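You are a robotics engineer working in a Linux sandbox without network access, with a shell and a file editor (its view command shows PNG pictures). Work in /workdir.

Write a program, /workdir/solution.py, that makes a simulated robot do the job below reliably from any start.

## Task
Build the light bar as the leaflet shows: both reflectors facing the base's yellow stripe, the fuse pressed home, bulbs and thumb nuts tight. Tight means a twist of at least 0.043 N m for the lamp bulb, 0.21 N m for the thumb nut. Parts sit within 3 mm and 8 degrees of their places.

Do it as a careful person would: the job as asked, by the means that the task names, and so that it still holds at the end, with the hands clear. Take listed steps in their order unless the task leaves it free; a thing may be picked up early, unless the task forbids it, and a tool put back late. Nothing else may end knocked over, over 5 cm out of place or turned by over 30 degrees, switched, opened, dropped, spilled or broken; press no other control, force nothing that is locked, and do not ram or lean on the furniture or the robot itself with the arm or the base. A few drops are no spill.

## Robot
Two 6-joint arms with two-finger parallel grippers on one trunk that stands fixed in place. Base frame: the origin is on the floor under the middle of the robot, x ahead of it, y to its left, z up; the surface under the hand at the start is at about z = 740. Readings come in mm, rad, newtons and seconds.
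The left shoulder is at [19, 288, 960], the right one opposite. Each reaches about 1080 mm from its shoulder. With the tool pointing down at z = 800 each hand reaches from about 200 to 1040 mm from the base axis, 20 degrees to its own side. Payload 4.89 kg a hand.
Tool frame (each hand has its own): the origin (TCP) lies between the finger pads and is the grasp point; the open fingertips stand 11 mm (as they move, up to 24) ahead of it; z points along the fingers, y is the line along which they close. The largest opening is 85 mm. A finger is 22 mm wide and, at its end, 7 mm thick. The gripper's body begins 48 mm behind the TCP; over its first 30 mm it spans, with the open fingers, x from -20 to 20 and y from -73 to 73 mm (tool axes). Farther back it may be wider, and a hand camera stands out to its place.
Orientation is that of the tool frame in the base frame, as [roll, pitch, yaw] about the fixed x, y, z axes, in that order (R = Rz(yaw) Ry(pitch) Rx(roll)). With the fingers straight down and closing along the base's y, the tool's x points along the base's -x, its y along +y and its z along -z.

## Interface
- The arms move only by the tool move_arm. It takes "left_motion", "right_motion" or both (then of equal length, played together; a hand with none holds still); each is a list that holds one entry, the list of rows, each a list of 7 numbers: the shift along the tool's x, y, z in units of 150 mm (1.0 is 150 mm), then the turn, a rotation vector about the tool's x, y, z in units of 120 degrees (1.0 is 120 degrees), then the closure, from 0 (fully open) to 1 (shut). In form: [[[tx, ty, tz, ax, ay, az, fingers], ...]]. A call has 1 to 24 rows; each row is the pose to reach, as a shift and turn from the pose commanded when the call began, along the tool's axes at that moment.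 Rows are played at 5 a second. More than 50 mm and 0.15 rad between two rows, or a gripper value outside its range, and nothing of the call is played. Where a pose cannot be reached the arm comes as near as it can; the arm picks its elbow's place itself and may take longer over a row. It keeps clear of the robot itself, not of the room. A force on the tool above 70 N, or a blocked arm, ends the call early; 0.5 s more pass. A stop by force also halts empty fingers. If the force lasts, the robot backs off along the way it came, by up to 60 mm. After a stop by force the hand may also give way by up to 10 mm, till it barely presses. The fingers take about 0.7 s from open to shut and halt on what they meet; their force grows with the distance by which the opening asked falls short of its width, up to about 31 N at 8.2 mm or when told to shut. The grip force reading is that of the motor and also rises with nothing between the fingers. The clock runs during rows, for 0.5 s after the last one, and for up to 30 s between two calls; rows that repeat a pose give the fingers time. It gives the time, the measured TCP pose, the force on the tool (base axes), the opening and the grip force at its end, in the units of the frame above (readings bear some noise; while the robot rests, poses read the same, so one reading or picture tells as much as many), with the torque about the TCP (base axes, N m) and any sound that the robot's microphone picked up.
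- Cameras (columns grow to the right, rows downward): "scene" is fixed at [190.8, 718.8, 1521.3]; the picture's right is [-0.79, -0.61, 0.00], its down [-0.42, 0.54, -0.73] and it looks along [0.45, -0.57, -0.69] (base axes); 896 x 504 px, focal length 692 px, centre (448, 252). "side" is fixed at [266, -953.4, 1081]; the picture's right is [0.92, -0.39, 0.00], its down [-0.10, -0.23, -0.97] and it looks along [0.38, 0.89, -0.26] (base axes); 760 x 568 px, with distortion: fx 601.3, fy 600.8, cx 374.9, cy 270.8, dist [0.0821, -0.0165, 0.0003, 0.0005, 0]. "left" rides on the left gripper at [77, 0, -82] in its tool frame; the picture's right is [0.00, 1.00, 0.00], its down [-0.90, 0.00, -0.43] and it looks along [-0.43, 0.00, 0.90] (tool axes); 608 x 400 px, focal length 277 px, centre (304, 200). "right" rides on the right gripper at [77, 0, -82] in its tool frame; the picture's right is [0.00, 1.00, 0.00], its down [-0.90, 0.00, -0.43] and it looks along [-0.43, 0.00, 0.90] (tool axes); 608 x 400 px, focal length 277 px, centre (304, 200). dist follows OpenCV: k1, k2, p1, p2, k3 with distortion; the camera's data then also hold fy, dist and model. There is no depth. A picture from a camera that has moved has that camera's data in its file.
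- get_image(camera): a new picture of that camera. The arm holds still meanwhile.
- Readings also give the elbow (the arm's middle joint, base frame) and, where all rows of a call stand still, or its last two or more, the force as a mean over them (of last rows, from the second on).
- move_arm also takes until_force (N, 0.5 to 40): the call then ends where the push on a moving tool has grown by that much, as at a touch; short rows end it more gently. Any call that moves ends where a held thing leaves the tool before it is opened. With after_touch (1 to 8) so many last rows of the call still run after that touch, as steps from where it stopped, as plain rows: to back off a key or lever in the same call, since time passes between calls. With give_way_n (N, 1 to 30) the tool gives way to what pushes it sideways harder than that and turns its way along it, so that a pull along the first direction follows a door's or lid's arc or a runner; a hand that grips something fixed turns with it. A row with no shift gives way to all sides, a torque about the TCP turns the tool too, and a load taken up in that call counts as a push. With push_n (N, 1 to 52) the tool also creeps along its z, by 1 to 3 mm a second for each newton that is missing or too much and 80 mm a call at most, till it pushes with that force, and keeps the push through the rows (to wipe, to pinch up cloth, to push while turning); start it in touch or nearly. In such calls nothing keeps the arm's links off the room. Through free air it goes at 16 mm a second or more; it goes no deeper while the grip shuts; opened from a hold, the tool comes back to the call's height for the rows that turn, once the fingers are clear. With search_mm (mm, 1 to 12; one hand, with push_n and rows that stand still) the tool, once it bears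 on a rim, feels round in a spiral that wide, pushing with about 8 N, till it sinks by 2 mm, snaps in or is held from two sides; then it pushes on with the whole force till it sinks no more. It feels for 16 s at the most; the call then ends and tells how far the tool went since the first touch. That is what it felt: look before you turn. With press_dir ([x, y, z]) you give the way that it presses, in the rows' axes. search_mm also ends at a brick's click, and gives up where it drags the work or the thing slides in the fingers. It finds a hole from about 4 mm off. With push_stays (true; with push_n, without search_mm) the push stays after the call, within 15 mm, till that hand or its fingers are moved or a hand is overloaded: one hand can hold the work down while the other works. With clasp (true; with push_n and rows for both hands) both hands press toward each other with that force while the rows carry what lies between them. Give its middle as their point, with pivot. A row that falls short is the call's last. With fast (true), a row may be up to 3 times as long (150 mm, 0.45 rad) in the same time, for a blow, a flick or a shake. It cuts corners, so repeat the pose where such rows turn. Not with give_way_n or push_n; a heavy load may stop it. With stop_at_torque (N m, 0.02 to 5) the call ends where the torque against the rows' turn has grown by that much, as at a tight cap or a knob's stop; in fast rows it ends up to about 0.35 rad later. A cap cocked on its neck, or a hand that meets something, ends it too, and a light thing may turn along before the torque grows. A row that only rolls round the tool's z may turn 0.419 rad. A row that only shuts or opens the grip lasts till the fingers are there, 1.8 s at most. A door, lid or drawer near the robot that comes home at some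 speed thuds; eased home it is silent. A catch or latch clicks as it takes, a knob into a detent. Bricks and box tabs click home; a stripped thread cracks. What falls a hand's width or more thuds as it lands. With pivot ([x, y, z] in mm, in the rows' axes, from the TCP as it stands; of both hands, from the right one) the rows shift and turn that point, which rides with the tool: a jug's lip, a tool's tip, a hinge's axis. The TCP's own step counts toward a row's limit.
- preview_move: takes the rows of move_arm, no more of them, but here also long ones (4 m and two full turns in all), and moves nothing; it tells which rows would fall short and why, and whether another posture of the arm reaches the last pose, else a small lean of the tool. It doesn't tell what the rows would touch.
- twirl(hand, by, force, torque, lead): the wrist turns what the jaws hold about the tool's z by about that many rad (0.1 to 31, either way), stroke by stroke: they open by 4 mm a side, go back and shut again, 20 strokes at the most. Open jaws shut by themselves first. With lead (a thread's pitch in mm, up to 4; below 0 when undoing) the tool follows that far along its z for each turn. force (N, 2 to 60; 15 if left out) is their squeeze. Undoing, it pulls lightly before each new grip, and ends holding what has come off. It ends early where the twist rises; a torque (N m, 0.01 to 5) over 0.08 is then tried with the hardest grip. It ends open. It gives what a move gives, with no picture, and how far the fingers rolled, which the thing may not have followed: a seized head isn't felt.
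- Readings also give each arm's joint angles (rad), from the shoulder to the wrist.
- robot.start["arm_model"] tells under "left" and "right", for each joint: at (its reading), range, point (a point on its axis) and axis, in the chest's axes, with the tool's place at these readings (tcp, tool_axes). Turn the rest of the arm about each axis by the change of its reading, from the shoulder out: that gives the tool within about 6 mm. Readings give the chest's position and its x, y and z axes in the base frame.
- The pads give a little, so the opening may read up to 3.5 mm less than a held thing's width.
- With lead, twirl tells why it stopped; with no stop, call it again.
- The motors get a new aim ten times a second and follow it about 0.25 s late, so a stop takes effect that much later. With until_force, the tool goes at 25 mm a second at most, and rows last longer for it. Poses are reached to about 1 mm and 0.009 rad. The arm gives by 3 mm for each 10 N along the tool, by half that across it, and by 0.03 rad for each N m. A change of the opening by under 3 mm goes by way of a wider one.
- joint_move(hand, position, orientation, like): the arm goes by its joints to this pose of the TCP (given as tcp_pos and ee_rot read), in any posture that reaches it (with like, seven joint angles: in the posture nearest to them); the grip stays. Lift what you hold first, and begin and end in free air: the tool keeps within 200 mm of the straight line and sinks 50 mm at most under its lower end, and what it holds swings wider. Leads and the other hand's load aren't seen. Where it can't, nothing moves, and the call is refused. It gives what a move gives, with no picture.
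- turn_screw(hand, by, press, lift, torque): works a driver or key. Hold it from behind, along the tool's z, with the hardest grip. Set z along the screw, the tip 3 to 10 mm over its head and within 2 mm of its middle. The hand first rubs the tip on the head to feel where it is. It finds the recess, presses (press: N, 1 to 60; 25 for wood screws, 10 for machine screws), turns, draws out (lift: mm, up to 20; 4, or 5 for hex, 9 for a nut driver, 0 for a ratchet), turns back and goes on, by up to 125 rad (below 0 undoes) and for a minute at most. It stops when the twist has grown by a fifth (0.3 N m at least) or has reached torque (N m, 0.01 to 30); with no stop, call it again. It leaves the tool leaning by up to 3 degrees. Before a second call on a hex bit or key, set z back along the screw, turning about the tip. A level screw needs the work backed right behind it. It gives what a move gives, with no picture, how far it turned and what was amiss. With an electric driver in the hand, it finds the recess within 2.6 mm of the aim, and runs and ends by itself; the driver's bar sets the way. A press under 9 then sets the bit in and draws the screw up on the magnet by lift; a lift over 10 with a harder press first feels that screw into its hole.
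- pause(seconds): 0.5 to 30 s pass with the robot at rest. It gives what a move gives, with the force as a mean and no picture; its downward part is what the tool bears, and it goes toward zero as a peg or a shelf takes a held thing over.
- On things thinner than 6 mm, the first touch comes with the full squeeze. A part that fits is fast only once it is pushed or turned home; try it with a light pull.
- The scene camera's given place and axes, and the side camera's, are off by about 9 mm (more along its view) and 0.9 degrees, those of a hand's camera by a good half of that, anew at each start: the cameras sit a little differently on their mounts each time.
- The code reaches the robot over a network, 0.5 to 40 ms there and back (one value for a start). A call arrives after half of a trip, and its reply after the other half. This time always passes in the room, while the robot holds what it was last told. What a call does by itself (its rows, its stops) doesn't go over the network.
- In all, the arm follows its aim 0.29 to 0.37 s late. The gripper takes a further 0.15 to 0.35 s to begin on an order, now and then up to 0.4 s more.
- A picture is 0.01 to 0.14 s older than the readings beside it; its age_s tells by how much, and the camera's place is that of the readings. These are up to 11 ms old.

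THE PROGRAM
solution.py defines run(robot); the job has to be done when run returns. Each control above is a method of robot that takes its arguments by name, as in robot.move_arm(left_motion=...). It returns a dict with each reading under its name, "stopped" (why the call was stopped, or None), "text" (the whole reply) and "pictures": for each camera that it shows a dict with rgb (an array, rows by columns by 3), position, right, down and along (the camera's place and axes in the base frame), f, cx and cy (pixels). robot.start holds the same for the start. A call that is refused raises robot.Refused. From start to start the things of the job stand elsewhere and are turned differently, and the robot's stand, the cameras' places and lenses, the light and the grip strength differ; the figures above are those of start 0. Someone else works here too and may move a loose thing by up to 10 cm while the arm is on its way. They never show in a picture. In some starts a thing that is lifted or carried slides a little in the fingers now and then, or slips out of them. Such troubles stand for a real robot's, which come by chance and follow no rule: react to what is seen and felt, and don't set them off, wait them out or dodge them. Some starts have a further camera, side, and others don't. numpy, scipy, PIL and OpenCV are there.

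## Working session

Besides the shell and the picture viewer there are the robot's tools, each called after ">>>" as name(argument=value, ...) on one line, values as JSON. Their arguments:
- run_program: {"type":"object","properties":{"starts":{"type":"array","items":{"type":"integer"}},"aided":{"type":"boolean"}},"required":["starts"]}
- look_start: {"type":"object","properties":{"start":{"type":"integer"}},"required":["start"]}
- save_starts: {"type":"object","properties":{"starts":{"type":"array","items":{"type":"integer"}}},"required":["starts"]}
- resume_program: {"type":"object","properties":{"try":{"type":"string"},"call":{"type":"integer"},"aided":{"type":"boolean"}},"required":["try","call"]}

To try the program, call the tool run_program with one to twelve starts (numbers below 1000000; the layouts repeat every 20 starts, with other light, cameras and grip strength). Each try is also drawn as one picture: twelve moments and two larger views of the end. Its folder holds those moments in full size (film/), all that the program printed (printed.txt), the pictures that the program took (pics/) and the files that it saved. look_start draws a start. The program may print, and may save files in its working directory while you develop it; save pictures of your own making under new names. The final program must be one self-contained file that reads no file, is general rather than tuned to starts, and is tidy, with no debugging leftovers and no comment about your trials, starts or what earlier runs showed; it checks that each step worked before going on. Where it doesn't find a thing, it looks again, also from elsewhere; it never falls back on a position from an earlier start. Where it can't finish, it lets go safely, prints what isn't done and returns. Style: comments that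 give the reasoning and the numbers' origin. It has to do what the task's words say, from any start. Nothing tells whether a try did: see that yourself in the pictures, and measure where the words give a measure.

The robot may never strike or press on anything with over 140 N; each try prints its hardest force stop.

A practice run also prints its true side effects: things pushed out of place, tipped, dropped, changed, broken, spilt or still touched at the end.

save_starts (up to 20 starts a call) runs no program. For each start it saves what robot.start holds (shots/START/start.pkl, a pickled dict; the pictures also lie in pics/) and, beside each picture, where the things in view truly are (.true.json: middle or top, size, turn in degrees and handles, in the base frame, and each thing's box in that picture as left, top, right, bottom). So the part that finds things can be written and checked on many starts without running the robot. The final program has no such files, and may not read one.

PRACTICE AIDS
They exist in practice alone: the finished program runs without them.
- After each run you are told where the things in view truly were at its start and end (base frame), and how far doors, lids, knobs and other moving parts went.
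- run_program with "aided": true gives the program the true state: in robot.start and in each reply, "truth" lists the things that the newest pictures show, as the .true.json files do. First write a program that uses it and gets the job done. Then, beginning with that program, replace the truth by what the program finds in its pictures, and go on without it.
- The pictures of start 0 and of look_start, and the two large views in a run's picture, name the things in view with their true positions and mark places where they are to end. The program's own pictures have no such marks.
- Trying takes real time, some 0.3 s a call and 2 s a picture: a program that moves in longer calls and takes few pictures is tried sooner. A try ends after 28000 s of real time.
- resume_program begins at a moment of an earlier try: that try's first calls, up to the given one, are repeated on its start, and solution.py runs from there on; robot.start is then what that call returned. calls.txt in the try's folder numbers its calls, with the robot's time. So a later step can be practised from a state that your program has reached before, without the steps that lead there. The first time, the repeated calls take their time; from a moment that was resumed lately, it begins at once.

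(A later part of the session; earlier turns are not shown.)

View /workdir/tmp/a.png

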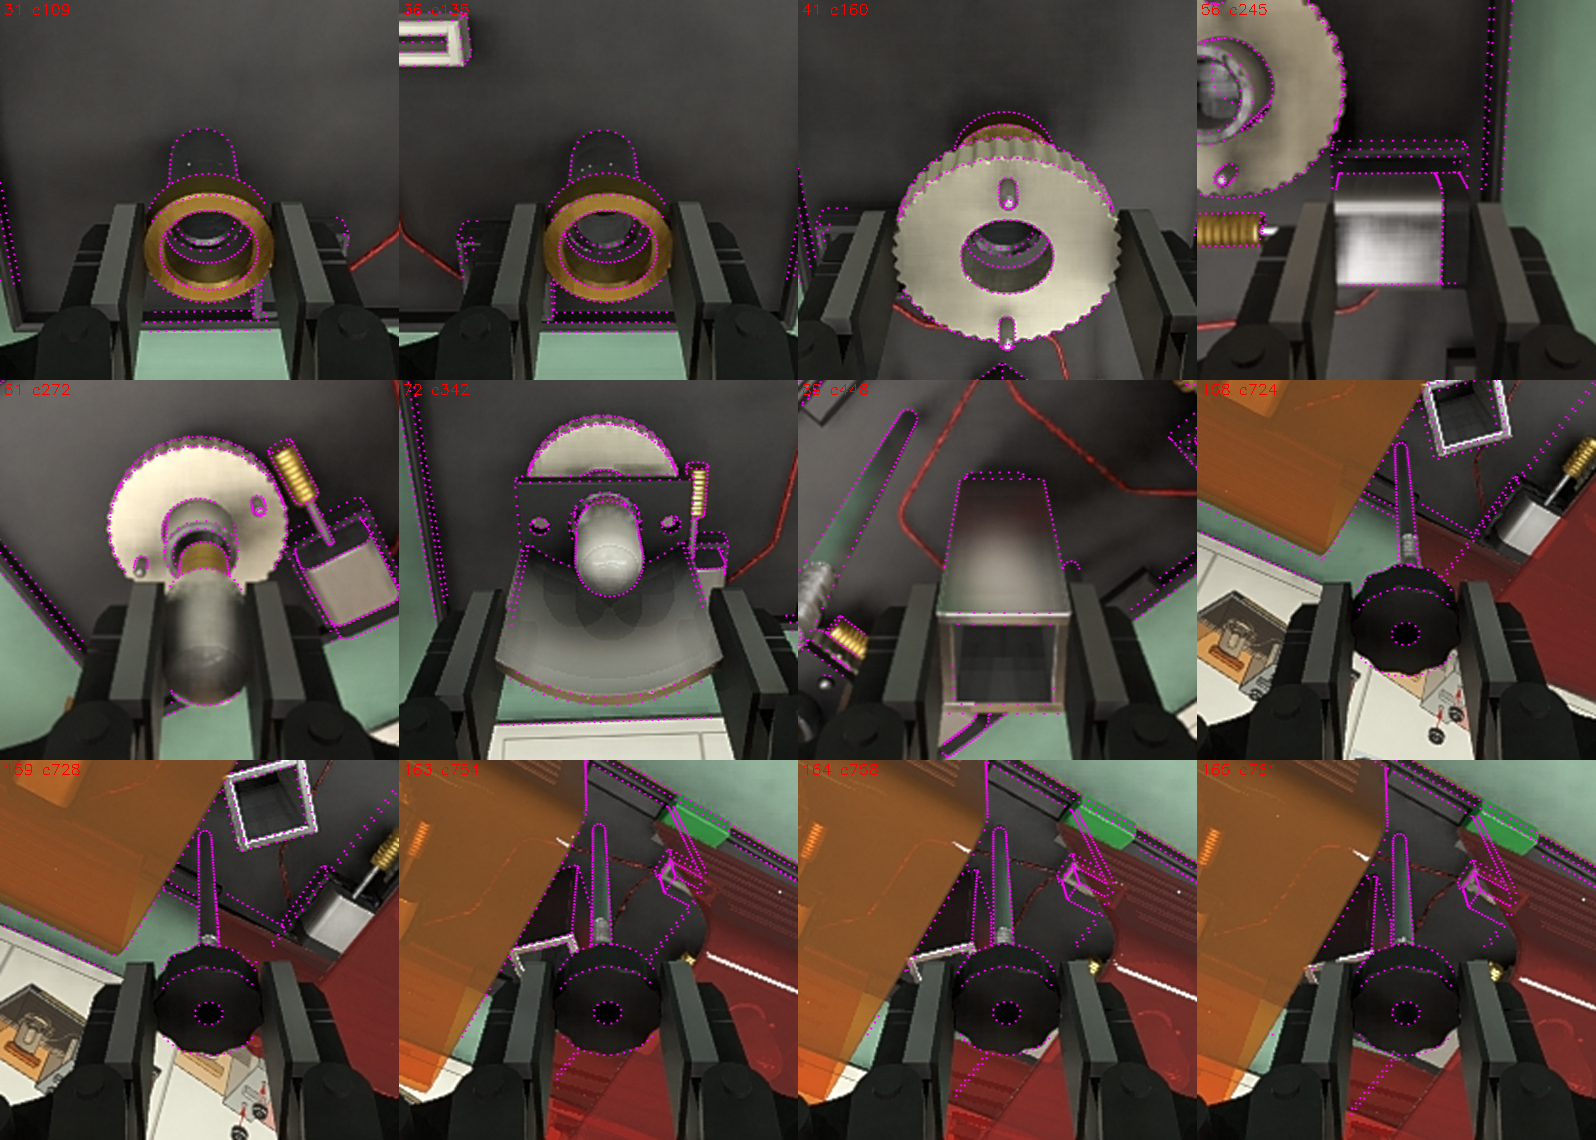

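```bash
cd /workdir && ls . src dev runs && wc -l src/* && cat src/a_geom.py src/b_shape.py src/c_hand.py
```

```text
.:
dev
pics
runs
shots
solution.py
src
start0
tmp

dev:
ba.py
ba2.py
build.py
c1.py
c2.py
cal.pkl
common.py
crop.py
d1.py
d2.py
e1.py
e2.py
e3.py
e4.py
e5.py
k1.py
log.py
m1.py
m2.py
m3.py
p_base.pkl
pm.py
sh.py
sv.py
t1.py
t2.py
t3.py
t4.py
t5.py
t6.py
tri.py
xlib.py

runs:
002_start15
003_start0
004_start0
005_start0
006_start0
006_start1
007_start11
007_start15
007_start17
007_start18
007_start3
007_start4
007_start6
007_start8
008_start0
009_start0

src:
a_geom.py
b_shape.py
c_hand.py
d_parts.py
e_view.py
f_fit.py
g_arm.py
h_world.py
i_plan.py
j_scout.py
k_fitter.py
   82 src/a_geom.py
  143 src/b_shape.py
   52 src/c_hand.py
  158 src/d_parts.py
  170 src/e_view.py
  245 src/f_fit.py
  164 src/g_arm.py
  114 src/h_world.py
  136 src/i_plan.py
  142 src/j_scout.py
  219 src/k_fitter.py
 1625 total
import itertools
from collections import namedtuple
from functools import cache, cached_property

import cv2
import numpy as np
from scipy.spatial.transform import Rotation

# ---------------------------------------------------------------------------
# Poses: 4 x 4 matrices, in mm and rad
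# ---------------------------------------------------------------------------

deg = np.radians
norm = np.linalg.norm
EYE = np.eye(4)


def unit(v):
    return v / np.maximum(norm(v, axis=-1, keepdims=True), 1e-9)


def cross(a, b):
    """Of two single vectors; many times faster than numpy's."""
    return np.array([a[1] * b[2] - a[2] * b[1], a[2] * b[0] - a[0] * b[2], a[0] * b[1] - a[1] * b[0]])


def pose(rot=None, at=(0, 0, 0)):
    T = np.eye(4)
    if rot is not None:
        T[:3, :3] = rot
    T[:3, 3] = at
    return T


def shift(x=0.0, y=0.0, z=0.0):
    return pose(at=(x, y, z))


def turn(x=0.0, y=0.0, z=0.0):
    """The pose that turns by the rotation vector (x, y, z)."""
    return pose(cv2.Rodrigues(np.array([x, y, z], float))[0])


def inv(T):
    return pose(T[:3, :3].T, -T[:3, :3].T @ T[:3, 3])


def apply(T, points):
    return np.asarray(points, float) @ T[:3, :3].T + T[:3, 3]


def rotvec(T):
    return Rotation.from_matrix(T[:3, :3]).as_rotvec()


def yaw_of(T):
    return np.arctan2(T[1, 0], T[0, 0])


def tilt_of(T):
    return np.arccos(np.clip(T[2, 2], -1, 1))


def wrap(angle, period=2 * np.pi):
    return (angle + period / 2) % period - period / 2


def about(point, T):
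    """T carried out about a point instead of the origin."""
    return shift(*point) @ T @ shift(*-np.asarray(point, float))


def gap(A, B):
    """Distance and angle between two poses."""
    cosine = (np.sum(A[:3, :3] * B[:3, :3]) - 1) / 2
    return norm(A[:3, 3] - B[:3, 3]), np.arccos(np.clip(cosine, -1, 1))


def at_height(T, z):
    return shift(z=z - T[2, 3]) @ T


# ---------------------------------------------------------------------------
# Shapes: solids whose edges are sought in the pictures
# ---------------------------------------------------------------------------

# A solid is a stack of closed rings joined by quads; a hole is one taken away.
# Its weight tells how much its edges count in a fit.
Solid = namedtuple("Solid", "rings colour hole weight")


def circle(r, n=24):
    a = np.arange(n) * 2 * np.pi / n
    # The corners stand a little out, so that the outline is right on average.
    return np.c_[np.cos(a), np.sin(a)] * np.reshape(r, (-1, 1)) * (1 + (np.pi / n) ** 2 / 3)


def rect(w, h, r=0.0):
    """A rectangle about the origin, with corners rounded by r."""
    corners = np.array([[1, 1], [-1, 1], [-1, -1], [1, -1]]) * [w / 2 - r, h / 2 - r]
    if not r:
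        return corners
    a = (np.arange(4)[:, None] + np.linspace(0, 1, 5)) * np.pi / 2
    return (corners[:, None] + r * np.stack([np.cos(a), np.sin(a)], -1)).reshape(-1, 2)


def loft(sections, colour, at=EYE, hole=False, weight=1.0):
    """A solid through (outline, z) sections, from the bottom up."""
    rings = [apply(at, np.c_[outline, np.full(len(outline), z)]) for outline, z in sections]
    return Solid(np.array(rings), colour, hole, weight)


def prism(outline, z0, z1, colour, **options):
    return loft([(outline, z0), (outline, z1)], colour, **options)


def lathe(profile, colour, n=24, **options):
    return loft([(circle(r, n), z) for r, z in profile], colour, **options)


def faces(solid):
    """The triangles of a solid's wall, and those of its two caps, all turned outward."""
    here, ahead = solid.rings, np.roll(solid.rings, -1, 1)
    wall = np.concatenate([np.stack(corners, 2).reshape(-1, 3, 3) for corners in
                           ((here[:-1], ahead[:-1], ahead[1:]), (here[:-1], ahead[1:], here[1:]))])
    hub = np.broadcast_to(here.mean(1, keepdims=True), here.shape)
    return wall, np.concatenate([np.stack([hub[0], ahead[0], here[0]], 1), np.stack([hub[-1], here[-1], ahead[-1]], 1)])


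def areas(triangles):
    """Each triangle's normal, as long as its area."""
    return np.cross(triangles[:, 1] - triangles[:, 0], triangles[:, 2] - triangles[:, 0]) / 2


class Shape:
    """Points along the edges and on the skin of some solids, and the triangles that can hide them."""

    CREASE = np.cos(deg(50))  # flatter edges show only where they form the outline

    def __init__(self, solids, spacing=1.5):
        self.solids, self.colours = solids, np.array([solid.colour for solid in solids])
        edges, triangles, signs = [], [], []
        for number, solid in enumerate(solids):
            here, ahead = solid.rings, np.roll(solid.rings, -1, 1)
            sense = -1 if solid.hole else 1
            sides = sense * unit(np.cross(ahead[:-1] - here[:-1], here[1:] - here[:-1]))
            axis = unit(np.cross(here[0], ahead[0]).sum(0))
            cap = np.broadcast_to(axis, here[:1].shape)
            bands = np.concatenate([-cap, sides, cap])
            for group in ((here, ahead, bands[:-1], bands[1:]),
                          (here[:-1], here[1:], sides, np.roll(sides, 1, 1))):
                rows = np.concatenate(group, -1).reshape(-1, 12)
                edges.append(np.c_[rows, np.tile([solid.weight, number], (len(rows), 1))])
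            # Caps are fans of signed triangles: dents and holes then count against the rest.
            wall, caps = faces(solid)
            triangles += [wall, caps]
            signs += [np.ones(len(wall)), sense * np.sign(areas(caps) @ axis) * np.repeat([-1, 1], len(caps) // 2)]
        self.owner = np.repeat(np.arange(len(signs)) // 2, [len(s) for s in signs])
        self.whole = np.concatenate([np.full(len(s), s.min() > 0) for s in signs])
        self.triangles, self.signs = np.concatenate(triangles), np.concatenate(signs)

        edges = np.concatenate(edges)
        length = norm(edges[:, 3:6] - edges[:, :3], axis=1)
        counts = np.maximum(1, np.round(length / spacing)).astype(int)
        part = np.concatenate([(np.arange(n) + 0.5) / n for n in counts])[:, None]
        self.length = np.repeat(length / counts, counts)
        edges = np.repeat(edges, counts, 0)
        self.points = edges[:, :3] * (1 - part) + edges[:, 3:6] * part
        self.tangents = unit(edges[:, 3:6] - edges[:, :3])
        self.normals = edges[:, 6:9], edges[:, 9:12]
        self.crease = np.sum(self.normals[0] * self.normals[1], 1) < self.CREASE
        self.weight, self.solid = edges[:, 12], edges[:, 13].astype(int)
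        self.corners = np.concatenate([s.rings.reshape(-1, 3) for s in solids if not s.hole])
        self.middle = (self.corners.min(0) + self.corners.max(0)) / 2
        self.radius = norm(self.corners - self.middle, axis=1).max()

    @cached_property
    def skin(self):
        """Points strewn over the surface, one to 2.5 mm^2 in no order, with their normals and solids."""
        random = np.random.default_rng(0)
        normals = areas(self.triangles)
        size = norm(normals, axis=1) * self.whole
        pick = random.choice(len(size), int(size.sum() / 2.5), p=size / size.sum())
        points = np.einsum("nk,nki->ni", random.dirichlet((1, 1, 1), len(pick)), self.triangles[pick])
        normals, owner, keep = unit(normals[pick]), self.owner[pick], np.ones(len(pick), bool)
        for number, solid in enumerate(self.solids):
            if solid.hole:  # a hole runs along z through the solids that are listed before it
                normals[owner == number] *= -1
                ring = solid.rings[-1, :, :2]
                inward = (np.roll(ring, -1, 0) - ring)[:, ::-1] * [-1, 1]
                keep &= (owner >= number) | np.any(points[:, :2] @ inward.T < np.sum(ring * inward, 1), 1)
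        return points[keep], normals[keep], owner[keep]

    @cached_property
    def cloud(self):
        return np.concatenate([self.points, self.skin[0]])

    def facing(self, eye):
        """The edge points that would show from an eye if nothing stood before them."""
        first, second = (np.sum(n * (eye - self.points), 1) > 0 for n in self.normals)
        return np.flatnonzero(((first != second) | (self.crease & first)) & (self.weight > 0))

    def hides(self, eye, points):
        """Which points lie behind this shape, seen from an eye; all in the shape's frame."""
        hidden = np.zeros(len(points), bool)
        rays = points - eye
        reach = norm(rays, axis=1)
        rays = rays / reach[:, None]
        centre = self.middle - eye
        near = np.flatnonzero((centre @ centre - (rays @ centre) ** 2 < self.radius ** 2)
                              & (reach > norm(centre) - self.radius))
        if not len(near):
            return hidden
        a, b, c = (self.triangles - eye).transpose(1, 0, 2)
        walls = np.cross([a, b, c], [b, c, a])
        volume = np.sum(a * walls[1], 1)
        walls = (walls * np.sign(volume)[:, None]).transpose(0, 2, 1)
        for chunk in np.array_split(near, len(near) // 100 + 1):
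            u, v, w = rays[chunk] @ walls
            # A face must stand 0.4 mm before a point, so that no edge hides itself.
            hits = (u > 0) & (v > 0) & (w > 0) & (abs(volume) < (u + v + w) * (reach[chunk, None] - 0.4))
            hidden[chunk] = hits @ self.signs > 0.5
        return hidden


# ---------------------------------------------------------------------------
# The hand's build, in the tool frame (data sheet, and measured in pictures)
# ---------------------------------------------------------------------------

OPEN = 85.0
DOWN = pose(np.diag([-1.0, 1, -1]))
# The hand camera's nominal mount; its axes are the picture's right, down and along.
MOUNT = pose(Rotation.from_matrix([[0, -0.9032, -0.4293], [1, 0, 0], [0, -0.4293, 0.9032]]).as_matrix(), (77, 0, -82))


def tool_pose(at, yaw=0.0, lean=0.0, sway=0.0):
    """The tool pointing down; lean tips the fingers away from the camera's side, sway across."""
    return shift(*at) @ turn(z=yaw) @ turn(y=-lean) @ turn(x=sway) @ DOWN


def tip_of(width):
    """How far the fingertips stand ahead of the TCP: they swing on links 57 mm long."""
    return 24.2 - 57.15 * (1 - np.sqrt(1 - (width / 114.3 - 0.094) ** 2))


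def block(x, y, z):
    """A box between the given limits."""
    return prism(rect(np.ptp(x), np.ptp(y)) + [np.mean(x), np.mean(y)], *z, "black")


def finger_solids(width):
    """For each finger: its pad, its shank, its knuckle and the links behind that."""
    tip, face = tip_of(width), width / 2
    solids = []
    for side in (-1, 1):
        def section(x, y0, y1, z):
            return rect(2 * x, y1 - y0) + [0, side * (y0 + y1) / 2], z
        solids += [loft(sections, "black") for sections in (
            [section(11, face, face + 7, tip - 38), section(11, face, face + 7, tip)],
            [section(8, face, face + 13, tip - 38), section(8, face, face + 12, tip - 6)],
            [section(14, face, face + 31, tip - 44), section(14, face, face + 17, tip - 36)],
            [section(20, 5, 70, -92), section(20, face, 66 + width / 12, tip - 66),
             section(20, face, face + 33, tip - 44)])]
    return solids


@cache
def hand_cloud(width):
    """Points on the hand at an opening, 5 mm apart: too close for a stud to pass between."""
    solids = finger_solids(width) + [
        block((-20, 20), (-40, 40), (-80, -48)), block((-32, 32), (-42, 42), (-104, -78)),
        prism(circle(42, 12), -190, -98, "black"),
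        block((-56, -28), (-22, 22), (-122, -82)), block((30, 98), (-22, 22), (-125, -78))]
    points = Shape(solids, 3.0).cloud
    return points[np.unique(np.round(points / 5), axis=0, return_index=True)[1]]
```

```bash
cd /workdir && cat src/d_parts.py src/e_view.py
```

```text
# ---------------------------------------------------------------------------
# The parts, measured in close pictures. Each stands upright on its origin.
# The base's x runs along the bar, and its yellow stripe is on the -y side.
# ---------------------------------------------------------------------------

FLOOR, RIM = 14.0, 19.1
POST_X, POST_TOP = 105.0, 49.5
STUD_Y, STUD_TOP = 40.0, 124.7
SOCKET, SOCKET_TOP = shift(-50, -42), 24.0
CRADLE_X, CRADLE_Y, CRADLE_TOP = 71.5, 42.5, 23.5
DIAGONAL, HALF = turn(z=np.pi / 4), turn(z=np.pi)
ALONG_Y = turn(x=-np.pi / 2)  # lays a solid's axis along y
ALONG_X = turn(z=np.pi / 2) @ turn(x=np.pi / 2)  # lays it along x, with its outline in y and z
BOTH = (-1, 1)


def tube(outer, inner, z0, z1, colour, **options):
    return [prism(outer, z0, z1, colour, **options), prism(inner, z0, z1, colour, hole=True, **options)]


def hood(width, top, radius, foot=0.0):
    """An outline with two rounded shoulders."""
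    return np.r_[[[width / 2, foot]], rect(width, 2 * top, radius)[:10], [[-width / 2, foot]]]


def base_solids():
    # The rim's and the cradles' rounded edges show as several lines, so they count for little.
    solids = [prism(rect(355, 143), 0, RIM, "black"),
              prism(rect(345.6, 133.6), FLOOR, RIM, "black", hole=True, weight=0.2),
              prism(rect(345, 133), 1, FLOOR, "black", weight=0),
              prism(rect(19, 19), FLOOR, 25.5, "black", at=DIAGONAL),
              *tube(rect(31, 12.8), rect(23, 4.7), FLOOR, SOCKET_TOP, "white", at=SOCKET, weight=2)]
    for side in BOTH:
        solids += tube(circle(10.4), circle(8), FLOOR, POST_TOP, "black", at=shift(side * POST_X), weight=2)
        solids += tube(rect(30.3, 36.2), rect(26.2, 32.1), FLOOR, CRADLE_TOP, "black",
                       at=shift(side * CRADLE_X, CRADLE_Y), weight=0.4)
        solids += [lathe([(2.9, FLOOR), (2.9, STUD_TOP - 2), (2, STUD_TOP)], "steel", 12, at=shift(y=side * STUD_Y)),
                   prism(rect(40.6, 8), FLOOR, RIM, "black", at=shift(y=side * 62), weight=0)]
    return solids


def bush_solids():
    return [prism(circle(16.3, 32), 0, 10, "gold"), lathe([(11.5, 0), (12, 10)], "gold", 32, hole=True)]


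def gear_solids():
    # The teeth, 28 mm out, make a ragged edge.
    return [prism(circle(27.4, 32), 0, 10, "white", weight=0.3), prism(circle(11.1), 0, 10, "white", hole=True),
            *(lathe([(1.9, 10), (1.9, 17), (1.1, 18)], "steel", 8, at=shift(side * 20.6), weight=2) for side in BOTH)]


def motor_solids():
    axis = shift(z=9.5) @ ALONG_Y
    return [prism(rect(24, 19, 4.5), 3.5, 27.5, "steel", at=axis), prism(rect(24, 19, 4.5), 27.5, 33.5, "black", at=axis),
            prism(circle(1, 8), -14.7, 3.5, "steel", at=axis, weight=0.3),
            prism(circle(3.8, 12), -33.5, -14.7, "gold", at=axis)]


def bulb_solids():
    return [prism(circle(6.5, 16), 0, 16, "gold"),
            lathe([(6.5, 16), (9.55, 20), (9.55, 40.5), (8.3, 45), (5.2, 48)], "white", 20)]


def reflector_solids():
    a = deg(np.linspace(-48, 48, 11))
    spokes = np.c_[-np.sin(a), np.cos(a)]
    shell = np.r_[35.1 * spokes, 32.5 * spokes[::-1]] - [0, 15.8]
    return [*tube(rect(54, 34) + [0, 2], circle(11.4), 0, 5, "black"),
            *(prism(circle(3, 10), 0, 5, "black", at=shift(side * 20.6), hole=True) for side in BOTH),
            prism(shell, 5, 60, "steel")]


def fuse_solids():
    return [prism(rect(29.1, 9.2), 10.2, 29.2, "green"),
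            *(prism(rect(7.9, 2), 0, 10.2, "steel", at=shift(side * 7.1)) for side in BOTH)]


def mirror_solids():
    # Its inside shows only as a dark square.
    return [*tube(rect(26, 26), rect(20.7, 20.7), 0, 70, "chrome"), prism(rect(20.6, 20.6), 1, 69, "dark", weight=0)]


def dome_solids(colour):
    """The closed end is at +x."""
    arch = np.r_[hood(131.2, 93.5, 10.8), hood(126.2, 91, 8.3)[::-1]]
    return [prism(arch, -75, 75, colour, at=ALONG_X),
            prism(hood(131.2, 93.5, 10.8), 72.5, 75.6, colour, at=ALONG_X, weight=0),
            prism(hood(10.2, 108.4, 2, 93.5), -28.5, 43.6, colour, at=ALONG_X)]


def cover_solids():
    return [prism(rect(56, 140), 85.5, 88, "steel"),
            *(prism(circle(4.5, 16), 85.5, 88, "steel", at=shift(y=side * STUD_Y), hole=True) for side in BOTH),
            *(prism(rect(56, 2.5), 0, 85.5, "steel", at=shift(y=side * 68.75)) for side in BOTH),
            prism(hood(10, 100, 2, 88), -19, 19, "steel", at=ALONG_X)]


def nut_solids():
    # The ten lobes stand 0.6 mm out of this circle and in.
    return [*tube(circle(13.3), circle(3.4, 12), 5.7, 16, "black"), prism(circle(8, 12), 0, 5.7, "black", weight=0)]


def holder_solids():
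    """The wooden stand, with a slot that takes the fuse and two cups that take bulbs."""
    return [prism(rect(140, 42.5), 0, 5, "wood"), *tube(rect(34, 15), rect(24.5, 6.3), 5, 15, "wood", at=shift(48.5)),
            *(solid for x in (0, -50) for solid in tube(circle(15.8), circle(7.6, 16), 5, 15, "wood", at=shift(x)))]


def leaflet_solids():
    """Its lower edge lies along y, and it leans back over its foot."""
    return [prism(rect(2, 420) + [1, 0], 0, 297, "white", at=shift(z=5.5) @ turn(y=deg(29.5))),
            prism(rect(200, 420) + [102, 0], 0, 4, "white", weight=0)]


class Kind:
    """A sort of part. It looks the same after 1 / fold of a turn about z; fold 0 means round."""

    def __init__(self, name, solids, count=1, fold=1, steady=(EYE,), falls=()):
        self.name, self.count, self.fold = name, count, fold
        size = max(np.ptp(solid.rings) for solid in solids)
        self.shape = Shape(solids, 1.5 if size < 80 else 3.0)
        # The ways in which it may be laid down, and all in which it may be found, with its middle over the origin.
        self.steady = [self.laid(way) for way in steady]
        self.rests = self.steady + [self.laid(way) for way in falls]

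    def laid(self, T):
        x, y, _ = apply(T, self.shape.middle)
        return shift(-x, -y, -self.bottom(T)) @ T

    def bottom(self, T):
        return apply(T, self.shape.corners)[:, 2].min()

    def top(self, T):
        return apply(T, self.shape.corners)[:, 2].max()


def tipped(*angles, axis="x"):
    return tuple(turn(**{axis: deg(angle)}) for angle in angles)


BASE = Kind("base", base_solids())
LEAFLET = Kind("leaflet", leaflet_solids())
HOLDER = Kind("holder", holder_solids())
BUSH = Kind("bush", bush_solids(), 2, 0)
GEAR = Kind("gear", gear_solids(), 2, 2)
MOTOR = Kind("motor", motor_solids(), 2)
BULB = Kind("bulb", bulb_solids(), 2, 0)
REFLECTOR = Kind("reflector", reflector_solids(), 2)
FUSE = Kind("fuse", fuse_solids(), 1, 2, tipped(90), tipped(0, 115, 65, 180) + tipped(90, axis="y"))
MIRROR = Kind("mirror", mirror_solids(), 1, 4)
RED = Kind("red dome", dome_solids("red"))
AMBER = Kind("amber dome", dome_solids("amber"))
COVER = Kind("cover", cover_solids(), 1, 2)
NUT = Kind("thumb nut", nut_solids(), 2, 0)
PARTS = RED, AMBER, COVER, GEAR, MOTOR, REFLECTOR, MIRROR, BUSH, BULB, NUT, FUSE
STANDS = {FUSE: [shift(48.5, 0, 5)], BULB: [shift(0, 0, 5), shift(-50, 0, 5)]}  # in the holder's frame


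# ---------------------------------------------------------------------------
# Pictures, and fitting shapes to them
# ---------------------------------------------------------------------------

# Colours are taken relative to the green bench, which cancels exposure and colour cast.
# Each is one or more ranges of log(red / green), log(green / blue) and log(green).
GLARE = (0.13, 0.25), (-0.2, 0.1), (0.15, 1.0)
COLOURS = {
    "bench": [((-0.05, 0.05), (-0.05, 0.06), (-0.25, 0.35))],
    "black": [((-0.05, 0.27), (-0.17, 0.12), (-4.0, -0.7)), ((0.14, 0.27), (-0.17, -0.05), (-1.0, -0.35))],
    "white": [((0.12, 0.25), (-0.17, 0.1), (-0.15, 1.0))],
    "steel": [((0.12, 0.25), (-0.2, -0.05), (-0.4, 1.0)), ((-0.1, 0.06), (-0.05, 0.06), (-1.3, -0.3))],
    "chrome": [((0.12, 0.32), (-0.2, 0.08), (-0.4, 1.0)), ((-0.1, 0.06), (-0.05, 0.06), (-1.3, -0.15))],
    "dark": [((-0.02, 0.34), (-0.17, 0.12), (-4.0, -0.5))],
    "gold": [((0.12, 0.35), (0.12, 1.2), (-1.0, 1.0)), GLARE],
    "green": [((-1.5, -0.14), (0.14, 1.5), (-2.0, 0.5))],
    "red": [((0.7, 2.0), (-0.15, 0.25), (-2.5, 0.0))],
    "amber": [((0.54, 0.95), (0.35, 2.0), (-1.5, 0.3))],
    "wood": [((0.33, 0.52), (0.15, 0.5), (-1.2, 0.4))],
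}
BLEND = 0.06, 0.08, 0.2  # how far beyond its range a colour fades out

Edges = namedtuple("Edges", "points across offset clear span")


def disc(radius):
    span = np.arange(-int(radius), int(radius) + 1)
    return (np.hypot(span, span[:, None]) <= radius).astype(np.uint8)


def likeness(hues, colour):
    """How well hues (last axis as in COLOURS) go with a colour, from 0 to 1."""
    best = 0
    for ranges in COLOURS[colour]:
        beyond = [(abs(hues[..., k] - (low + high) / 2) - (high - low) / 2) / BLEND[k]
                  for k, (low, high) in enumerate(ranges)]
        best = np.maximum(best, np.minimum(1 - np.maximum.reduce(beyond), 1))
    return best


class Mounting:
    """What is known of a hand camera."""

    def __init__(self):
        self.offset = EYE  # how it really sits, as a pose in its nominal frame
        self.slack = 20  # pixels by which the fingers may be off their computed place
        self.bench = np.float32([140, 168, 143])  # the bench's colour when it was last in view


class View:
    """One picture from a hand camera."""

    def __init__(self, picture, mounting, width=OPEN):
        axes = np.array([picture["right"], picture["down"], picture["along"]], float).T
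        self.nominal = pose(Rotation.from_matrix(axes).as_matrix(), picture["position"])
        self.tool = self.nominal @ inv(MOUNT)
        self.mounting, self.width = mounting, width
        self.f = float(picture["f"])
        self.centre = np.array([picture["cx"], picture["cy"]]) - 0.5  # as array indices
        self.rgb = np.ascontiguousarray(picture["rgb"], np.uint8)
        self.tone = cv2.GaussianBlur(self.rgb.astype(np.float32), (0, 0), 0.5)
        some = self.tone[::4, ::4].reshape(-1, 3)
        r, g, b = some.T
        greenish = (g > 1.07 * r) & (g < 1.4 * r) & (g > 1.05 * b) & (g > 90)
        if greenish.mean() > 0.03:
            mounting.bench = np.median(some[greenish], 0)
        self.bench = mounting.bench
        self.mask_hand()

    def mask_hand(self):
        """Make the map that is 0 where the hand's own fingers are in the picture."""
        self.free = np.ones(self.rgb.shape[:2], np.uint8)
        for solid in finger_solids(self.width):
            corners = self.project(apply(self.tool, solid.rings.reshape(-1, 3)))
            cv2.fillConvexPoly(self.free, cv2.convexHull(np.round(corners).astype(np.int32)), 0)
        self.free = cv2.erode(self.free, disc(self.mounting.slack))

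    @property
    def camera(self):
        return self.nominal @ self.mounting.offset

    def project(self, points):
        local = apply(inv(self.camera), points)
        return self.centre + self.f * local[..., :2] / np.maximum(local[..., 2:], 1.0)

    def shows(self, pixels, margin=3):
        """Which pixels lie in the picture and clear of the hand."""
        size = np.array(self.free.shape[::-1])
        inside = np.all((pixels >= margin) & (pixels < size - 1 - margin), -1)
        index = np.clip(np.round(pixels), 0, size - 1).astype(int)
        return inside & (self.free[index[..., 1], index[..., 0]] > 0)

    def sample(self, pixels):
        grid = np.asarray(pixels, np.float32).reshape(len(pixels), -1, 2)
        values = cv2.remap(self.tone, grid, None, cv2.INTER_CUBIC, borderMode=cv2.BORDER_REPLICATE)
        return values.reshape(*np.shape(pixels)[:-1], 3)

    def hues(self, rgb):
        logs = np.log(np.maximum(rgb, 0) / self.bench + 0.04)
        return np.stack([logs[..., 0] - logs[..., 1], logs[..., 1] - logs[..., 2], logs[..., 1]], -1)

    def unhidden(self, points, bodies):
        """The numbers of those points that show in the picture; bodies are pairs of shape and pose."""
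        index = np.flatnonzero(self.shows(self.project(points)))
        eye = self.camera[:3, 3]
        for shape, T in bodies:
            if len(index):
                back = inv(T)
                index = index[~shape.hides(apply(back, eye), apply(back, points[index]))]
        return index

    def visible(self, shape, T, others=()):
        """The edge points that show of a shape at pose T."""
        index = shape.facing(apply(inv(T), self.camera[:3, 3]))
        return index[self.unhidden(apply(T, shape.points[index]), [(shape, T), *others])]

    def seek(self, shape, T, index, reach):
        """Look across the projected edges, up to reach pixels, for a clear change of colour.

        Gives for each point its place, the edge's normal in the picture, the offset found along it,
        how clear the edge is (0 to 1), and how many pixels of edge the point stands for.
        """
        points = apply(T, shape.points[index])
        pixels = self.project(points)
        along = self.project(points + 0.1 * shape.tangents[index] @ T[:3, :3].T) - pixels
        span = np.minimum(norm(along, axis=1) * 10 * shape.length[index], 4.0) * shape.weight[index]
        along = unit(along)
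        normals = [n[index] @ T[:3, :3].T for n in shape.normals]
        inner = np.all([np.sum(n * (self.camera[:3, 3] - points), 1) > 0 for n in normals], 0)
        across = along[:, ::-1] * [-1, 1]
        across[np.sum(across * (self.project(points + 0.1 * sum(normals)) - pixels), 1) < 0] *= -1  # outward

        steps = np.arange(-reach - 1.5, reach + 1.51, 0.5)
        strip = self.sample(pixels[:, None, None] + steps[:, None, None] * across[:, None, None]
                            + np.array([-1.0, 0, 1])[:, None] * along[:, None, None])
        profile, steps = strip.mean(2), steps[3:-3]
        change = norm(profile[:, 3:-1] - profile[:, 1:-3], axis=2)
        lengthwise = norm(strip[:, 3:-3, 2] - strip[:, 3:-3, 0], axis=2) / 2
        before, peak, after = change[:, :-2], change[:, 1:-1], change[:, 2:]
        # Grain gives changes of about 4 grey levels; an edge that runs askew is another thing's.
        clear = peak ** 2 / (peak ** 2 + 10.0 ** 2 + (2.5 * lengthwise) ** 2)
        clear *= (peak >= before) & (peak > after)

        # An outline has the part's colour on its inner side only, any other edge on both sides.
        hues, own = self.hues(profile), np.zeros(profile.shape[:2])
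        colours = shape.colours[shape.solid[index]]
        for colour in set(colours):
            own[colours == colour] = likeness(hues[colours == colour], colour)
        apt = 0.2 + 0.8 * own[:, :-6] * np.where(inner[:, None], own[:, 6:], 1 - 0.6 * own[:, 6:])

        merit = clear * apt * peak ** 0.4 * np.exp(-0.5 * (steps / (0.8 * reach)) ** 2)
        best = np.arange(len(index)), merit.argmax(1)
        bend = np.minimum(before[best] - 2 * peak[best] + after[best], -1e-6)
        offset = steps[best[1]] + np.clip(0.25 * (before[best] - after[best]) / bend, -0.25, 0.25)
        return Edges(points, across, offset, clear[best], span * np.where(inner, 0.5, 1.0))

    def slopes(self, edges):
        """By how many pixels each edge point moves along its normal for each mm in the room."""
        camera = self.camera
        local = apply(inv(camera), edges.points)
        depth = local[:, 2:]
        rate = np.c_[edges.across, -np.sum(edges.across * local[:, :2], 1, keepdims=True) / depth]
        return (rate * self.f / depth) @ camera[:3, :3].T


def trust(edges, reach):
    """Least-squares weights (1 / px^2) for edges found within a reach; outliers count for little."""
    return edges.clear * edges.span / 4 / (1 + (edges.offset / (0.6 * reach)) ** 2) ** 2 / (0.3 * reach) ** 2
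```

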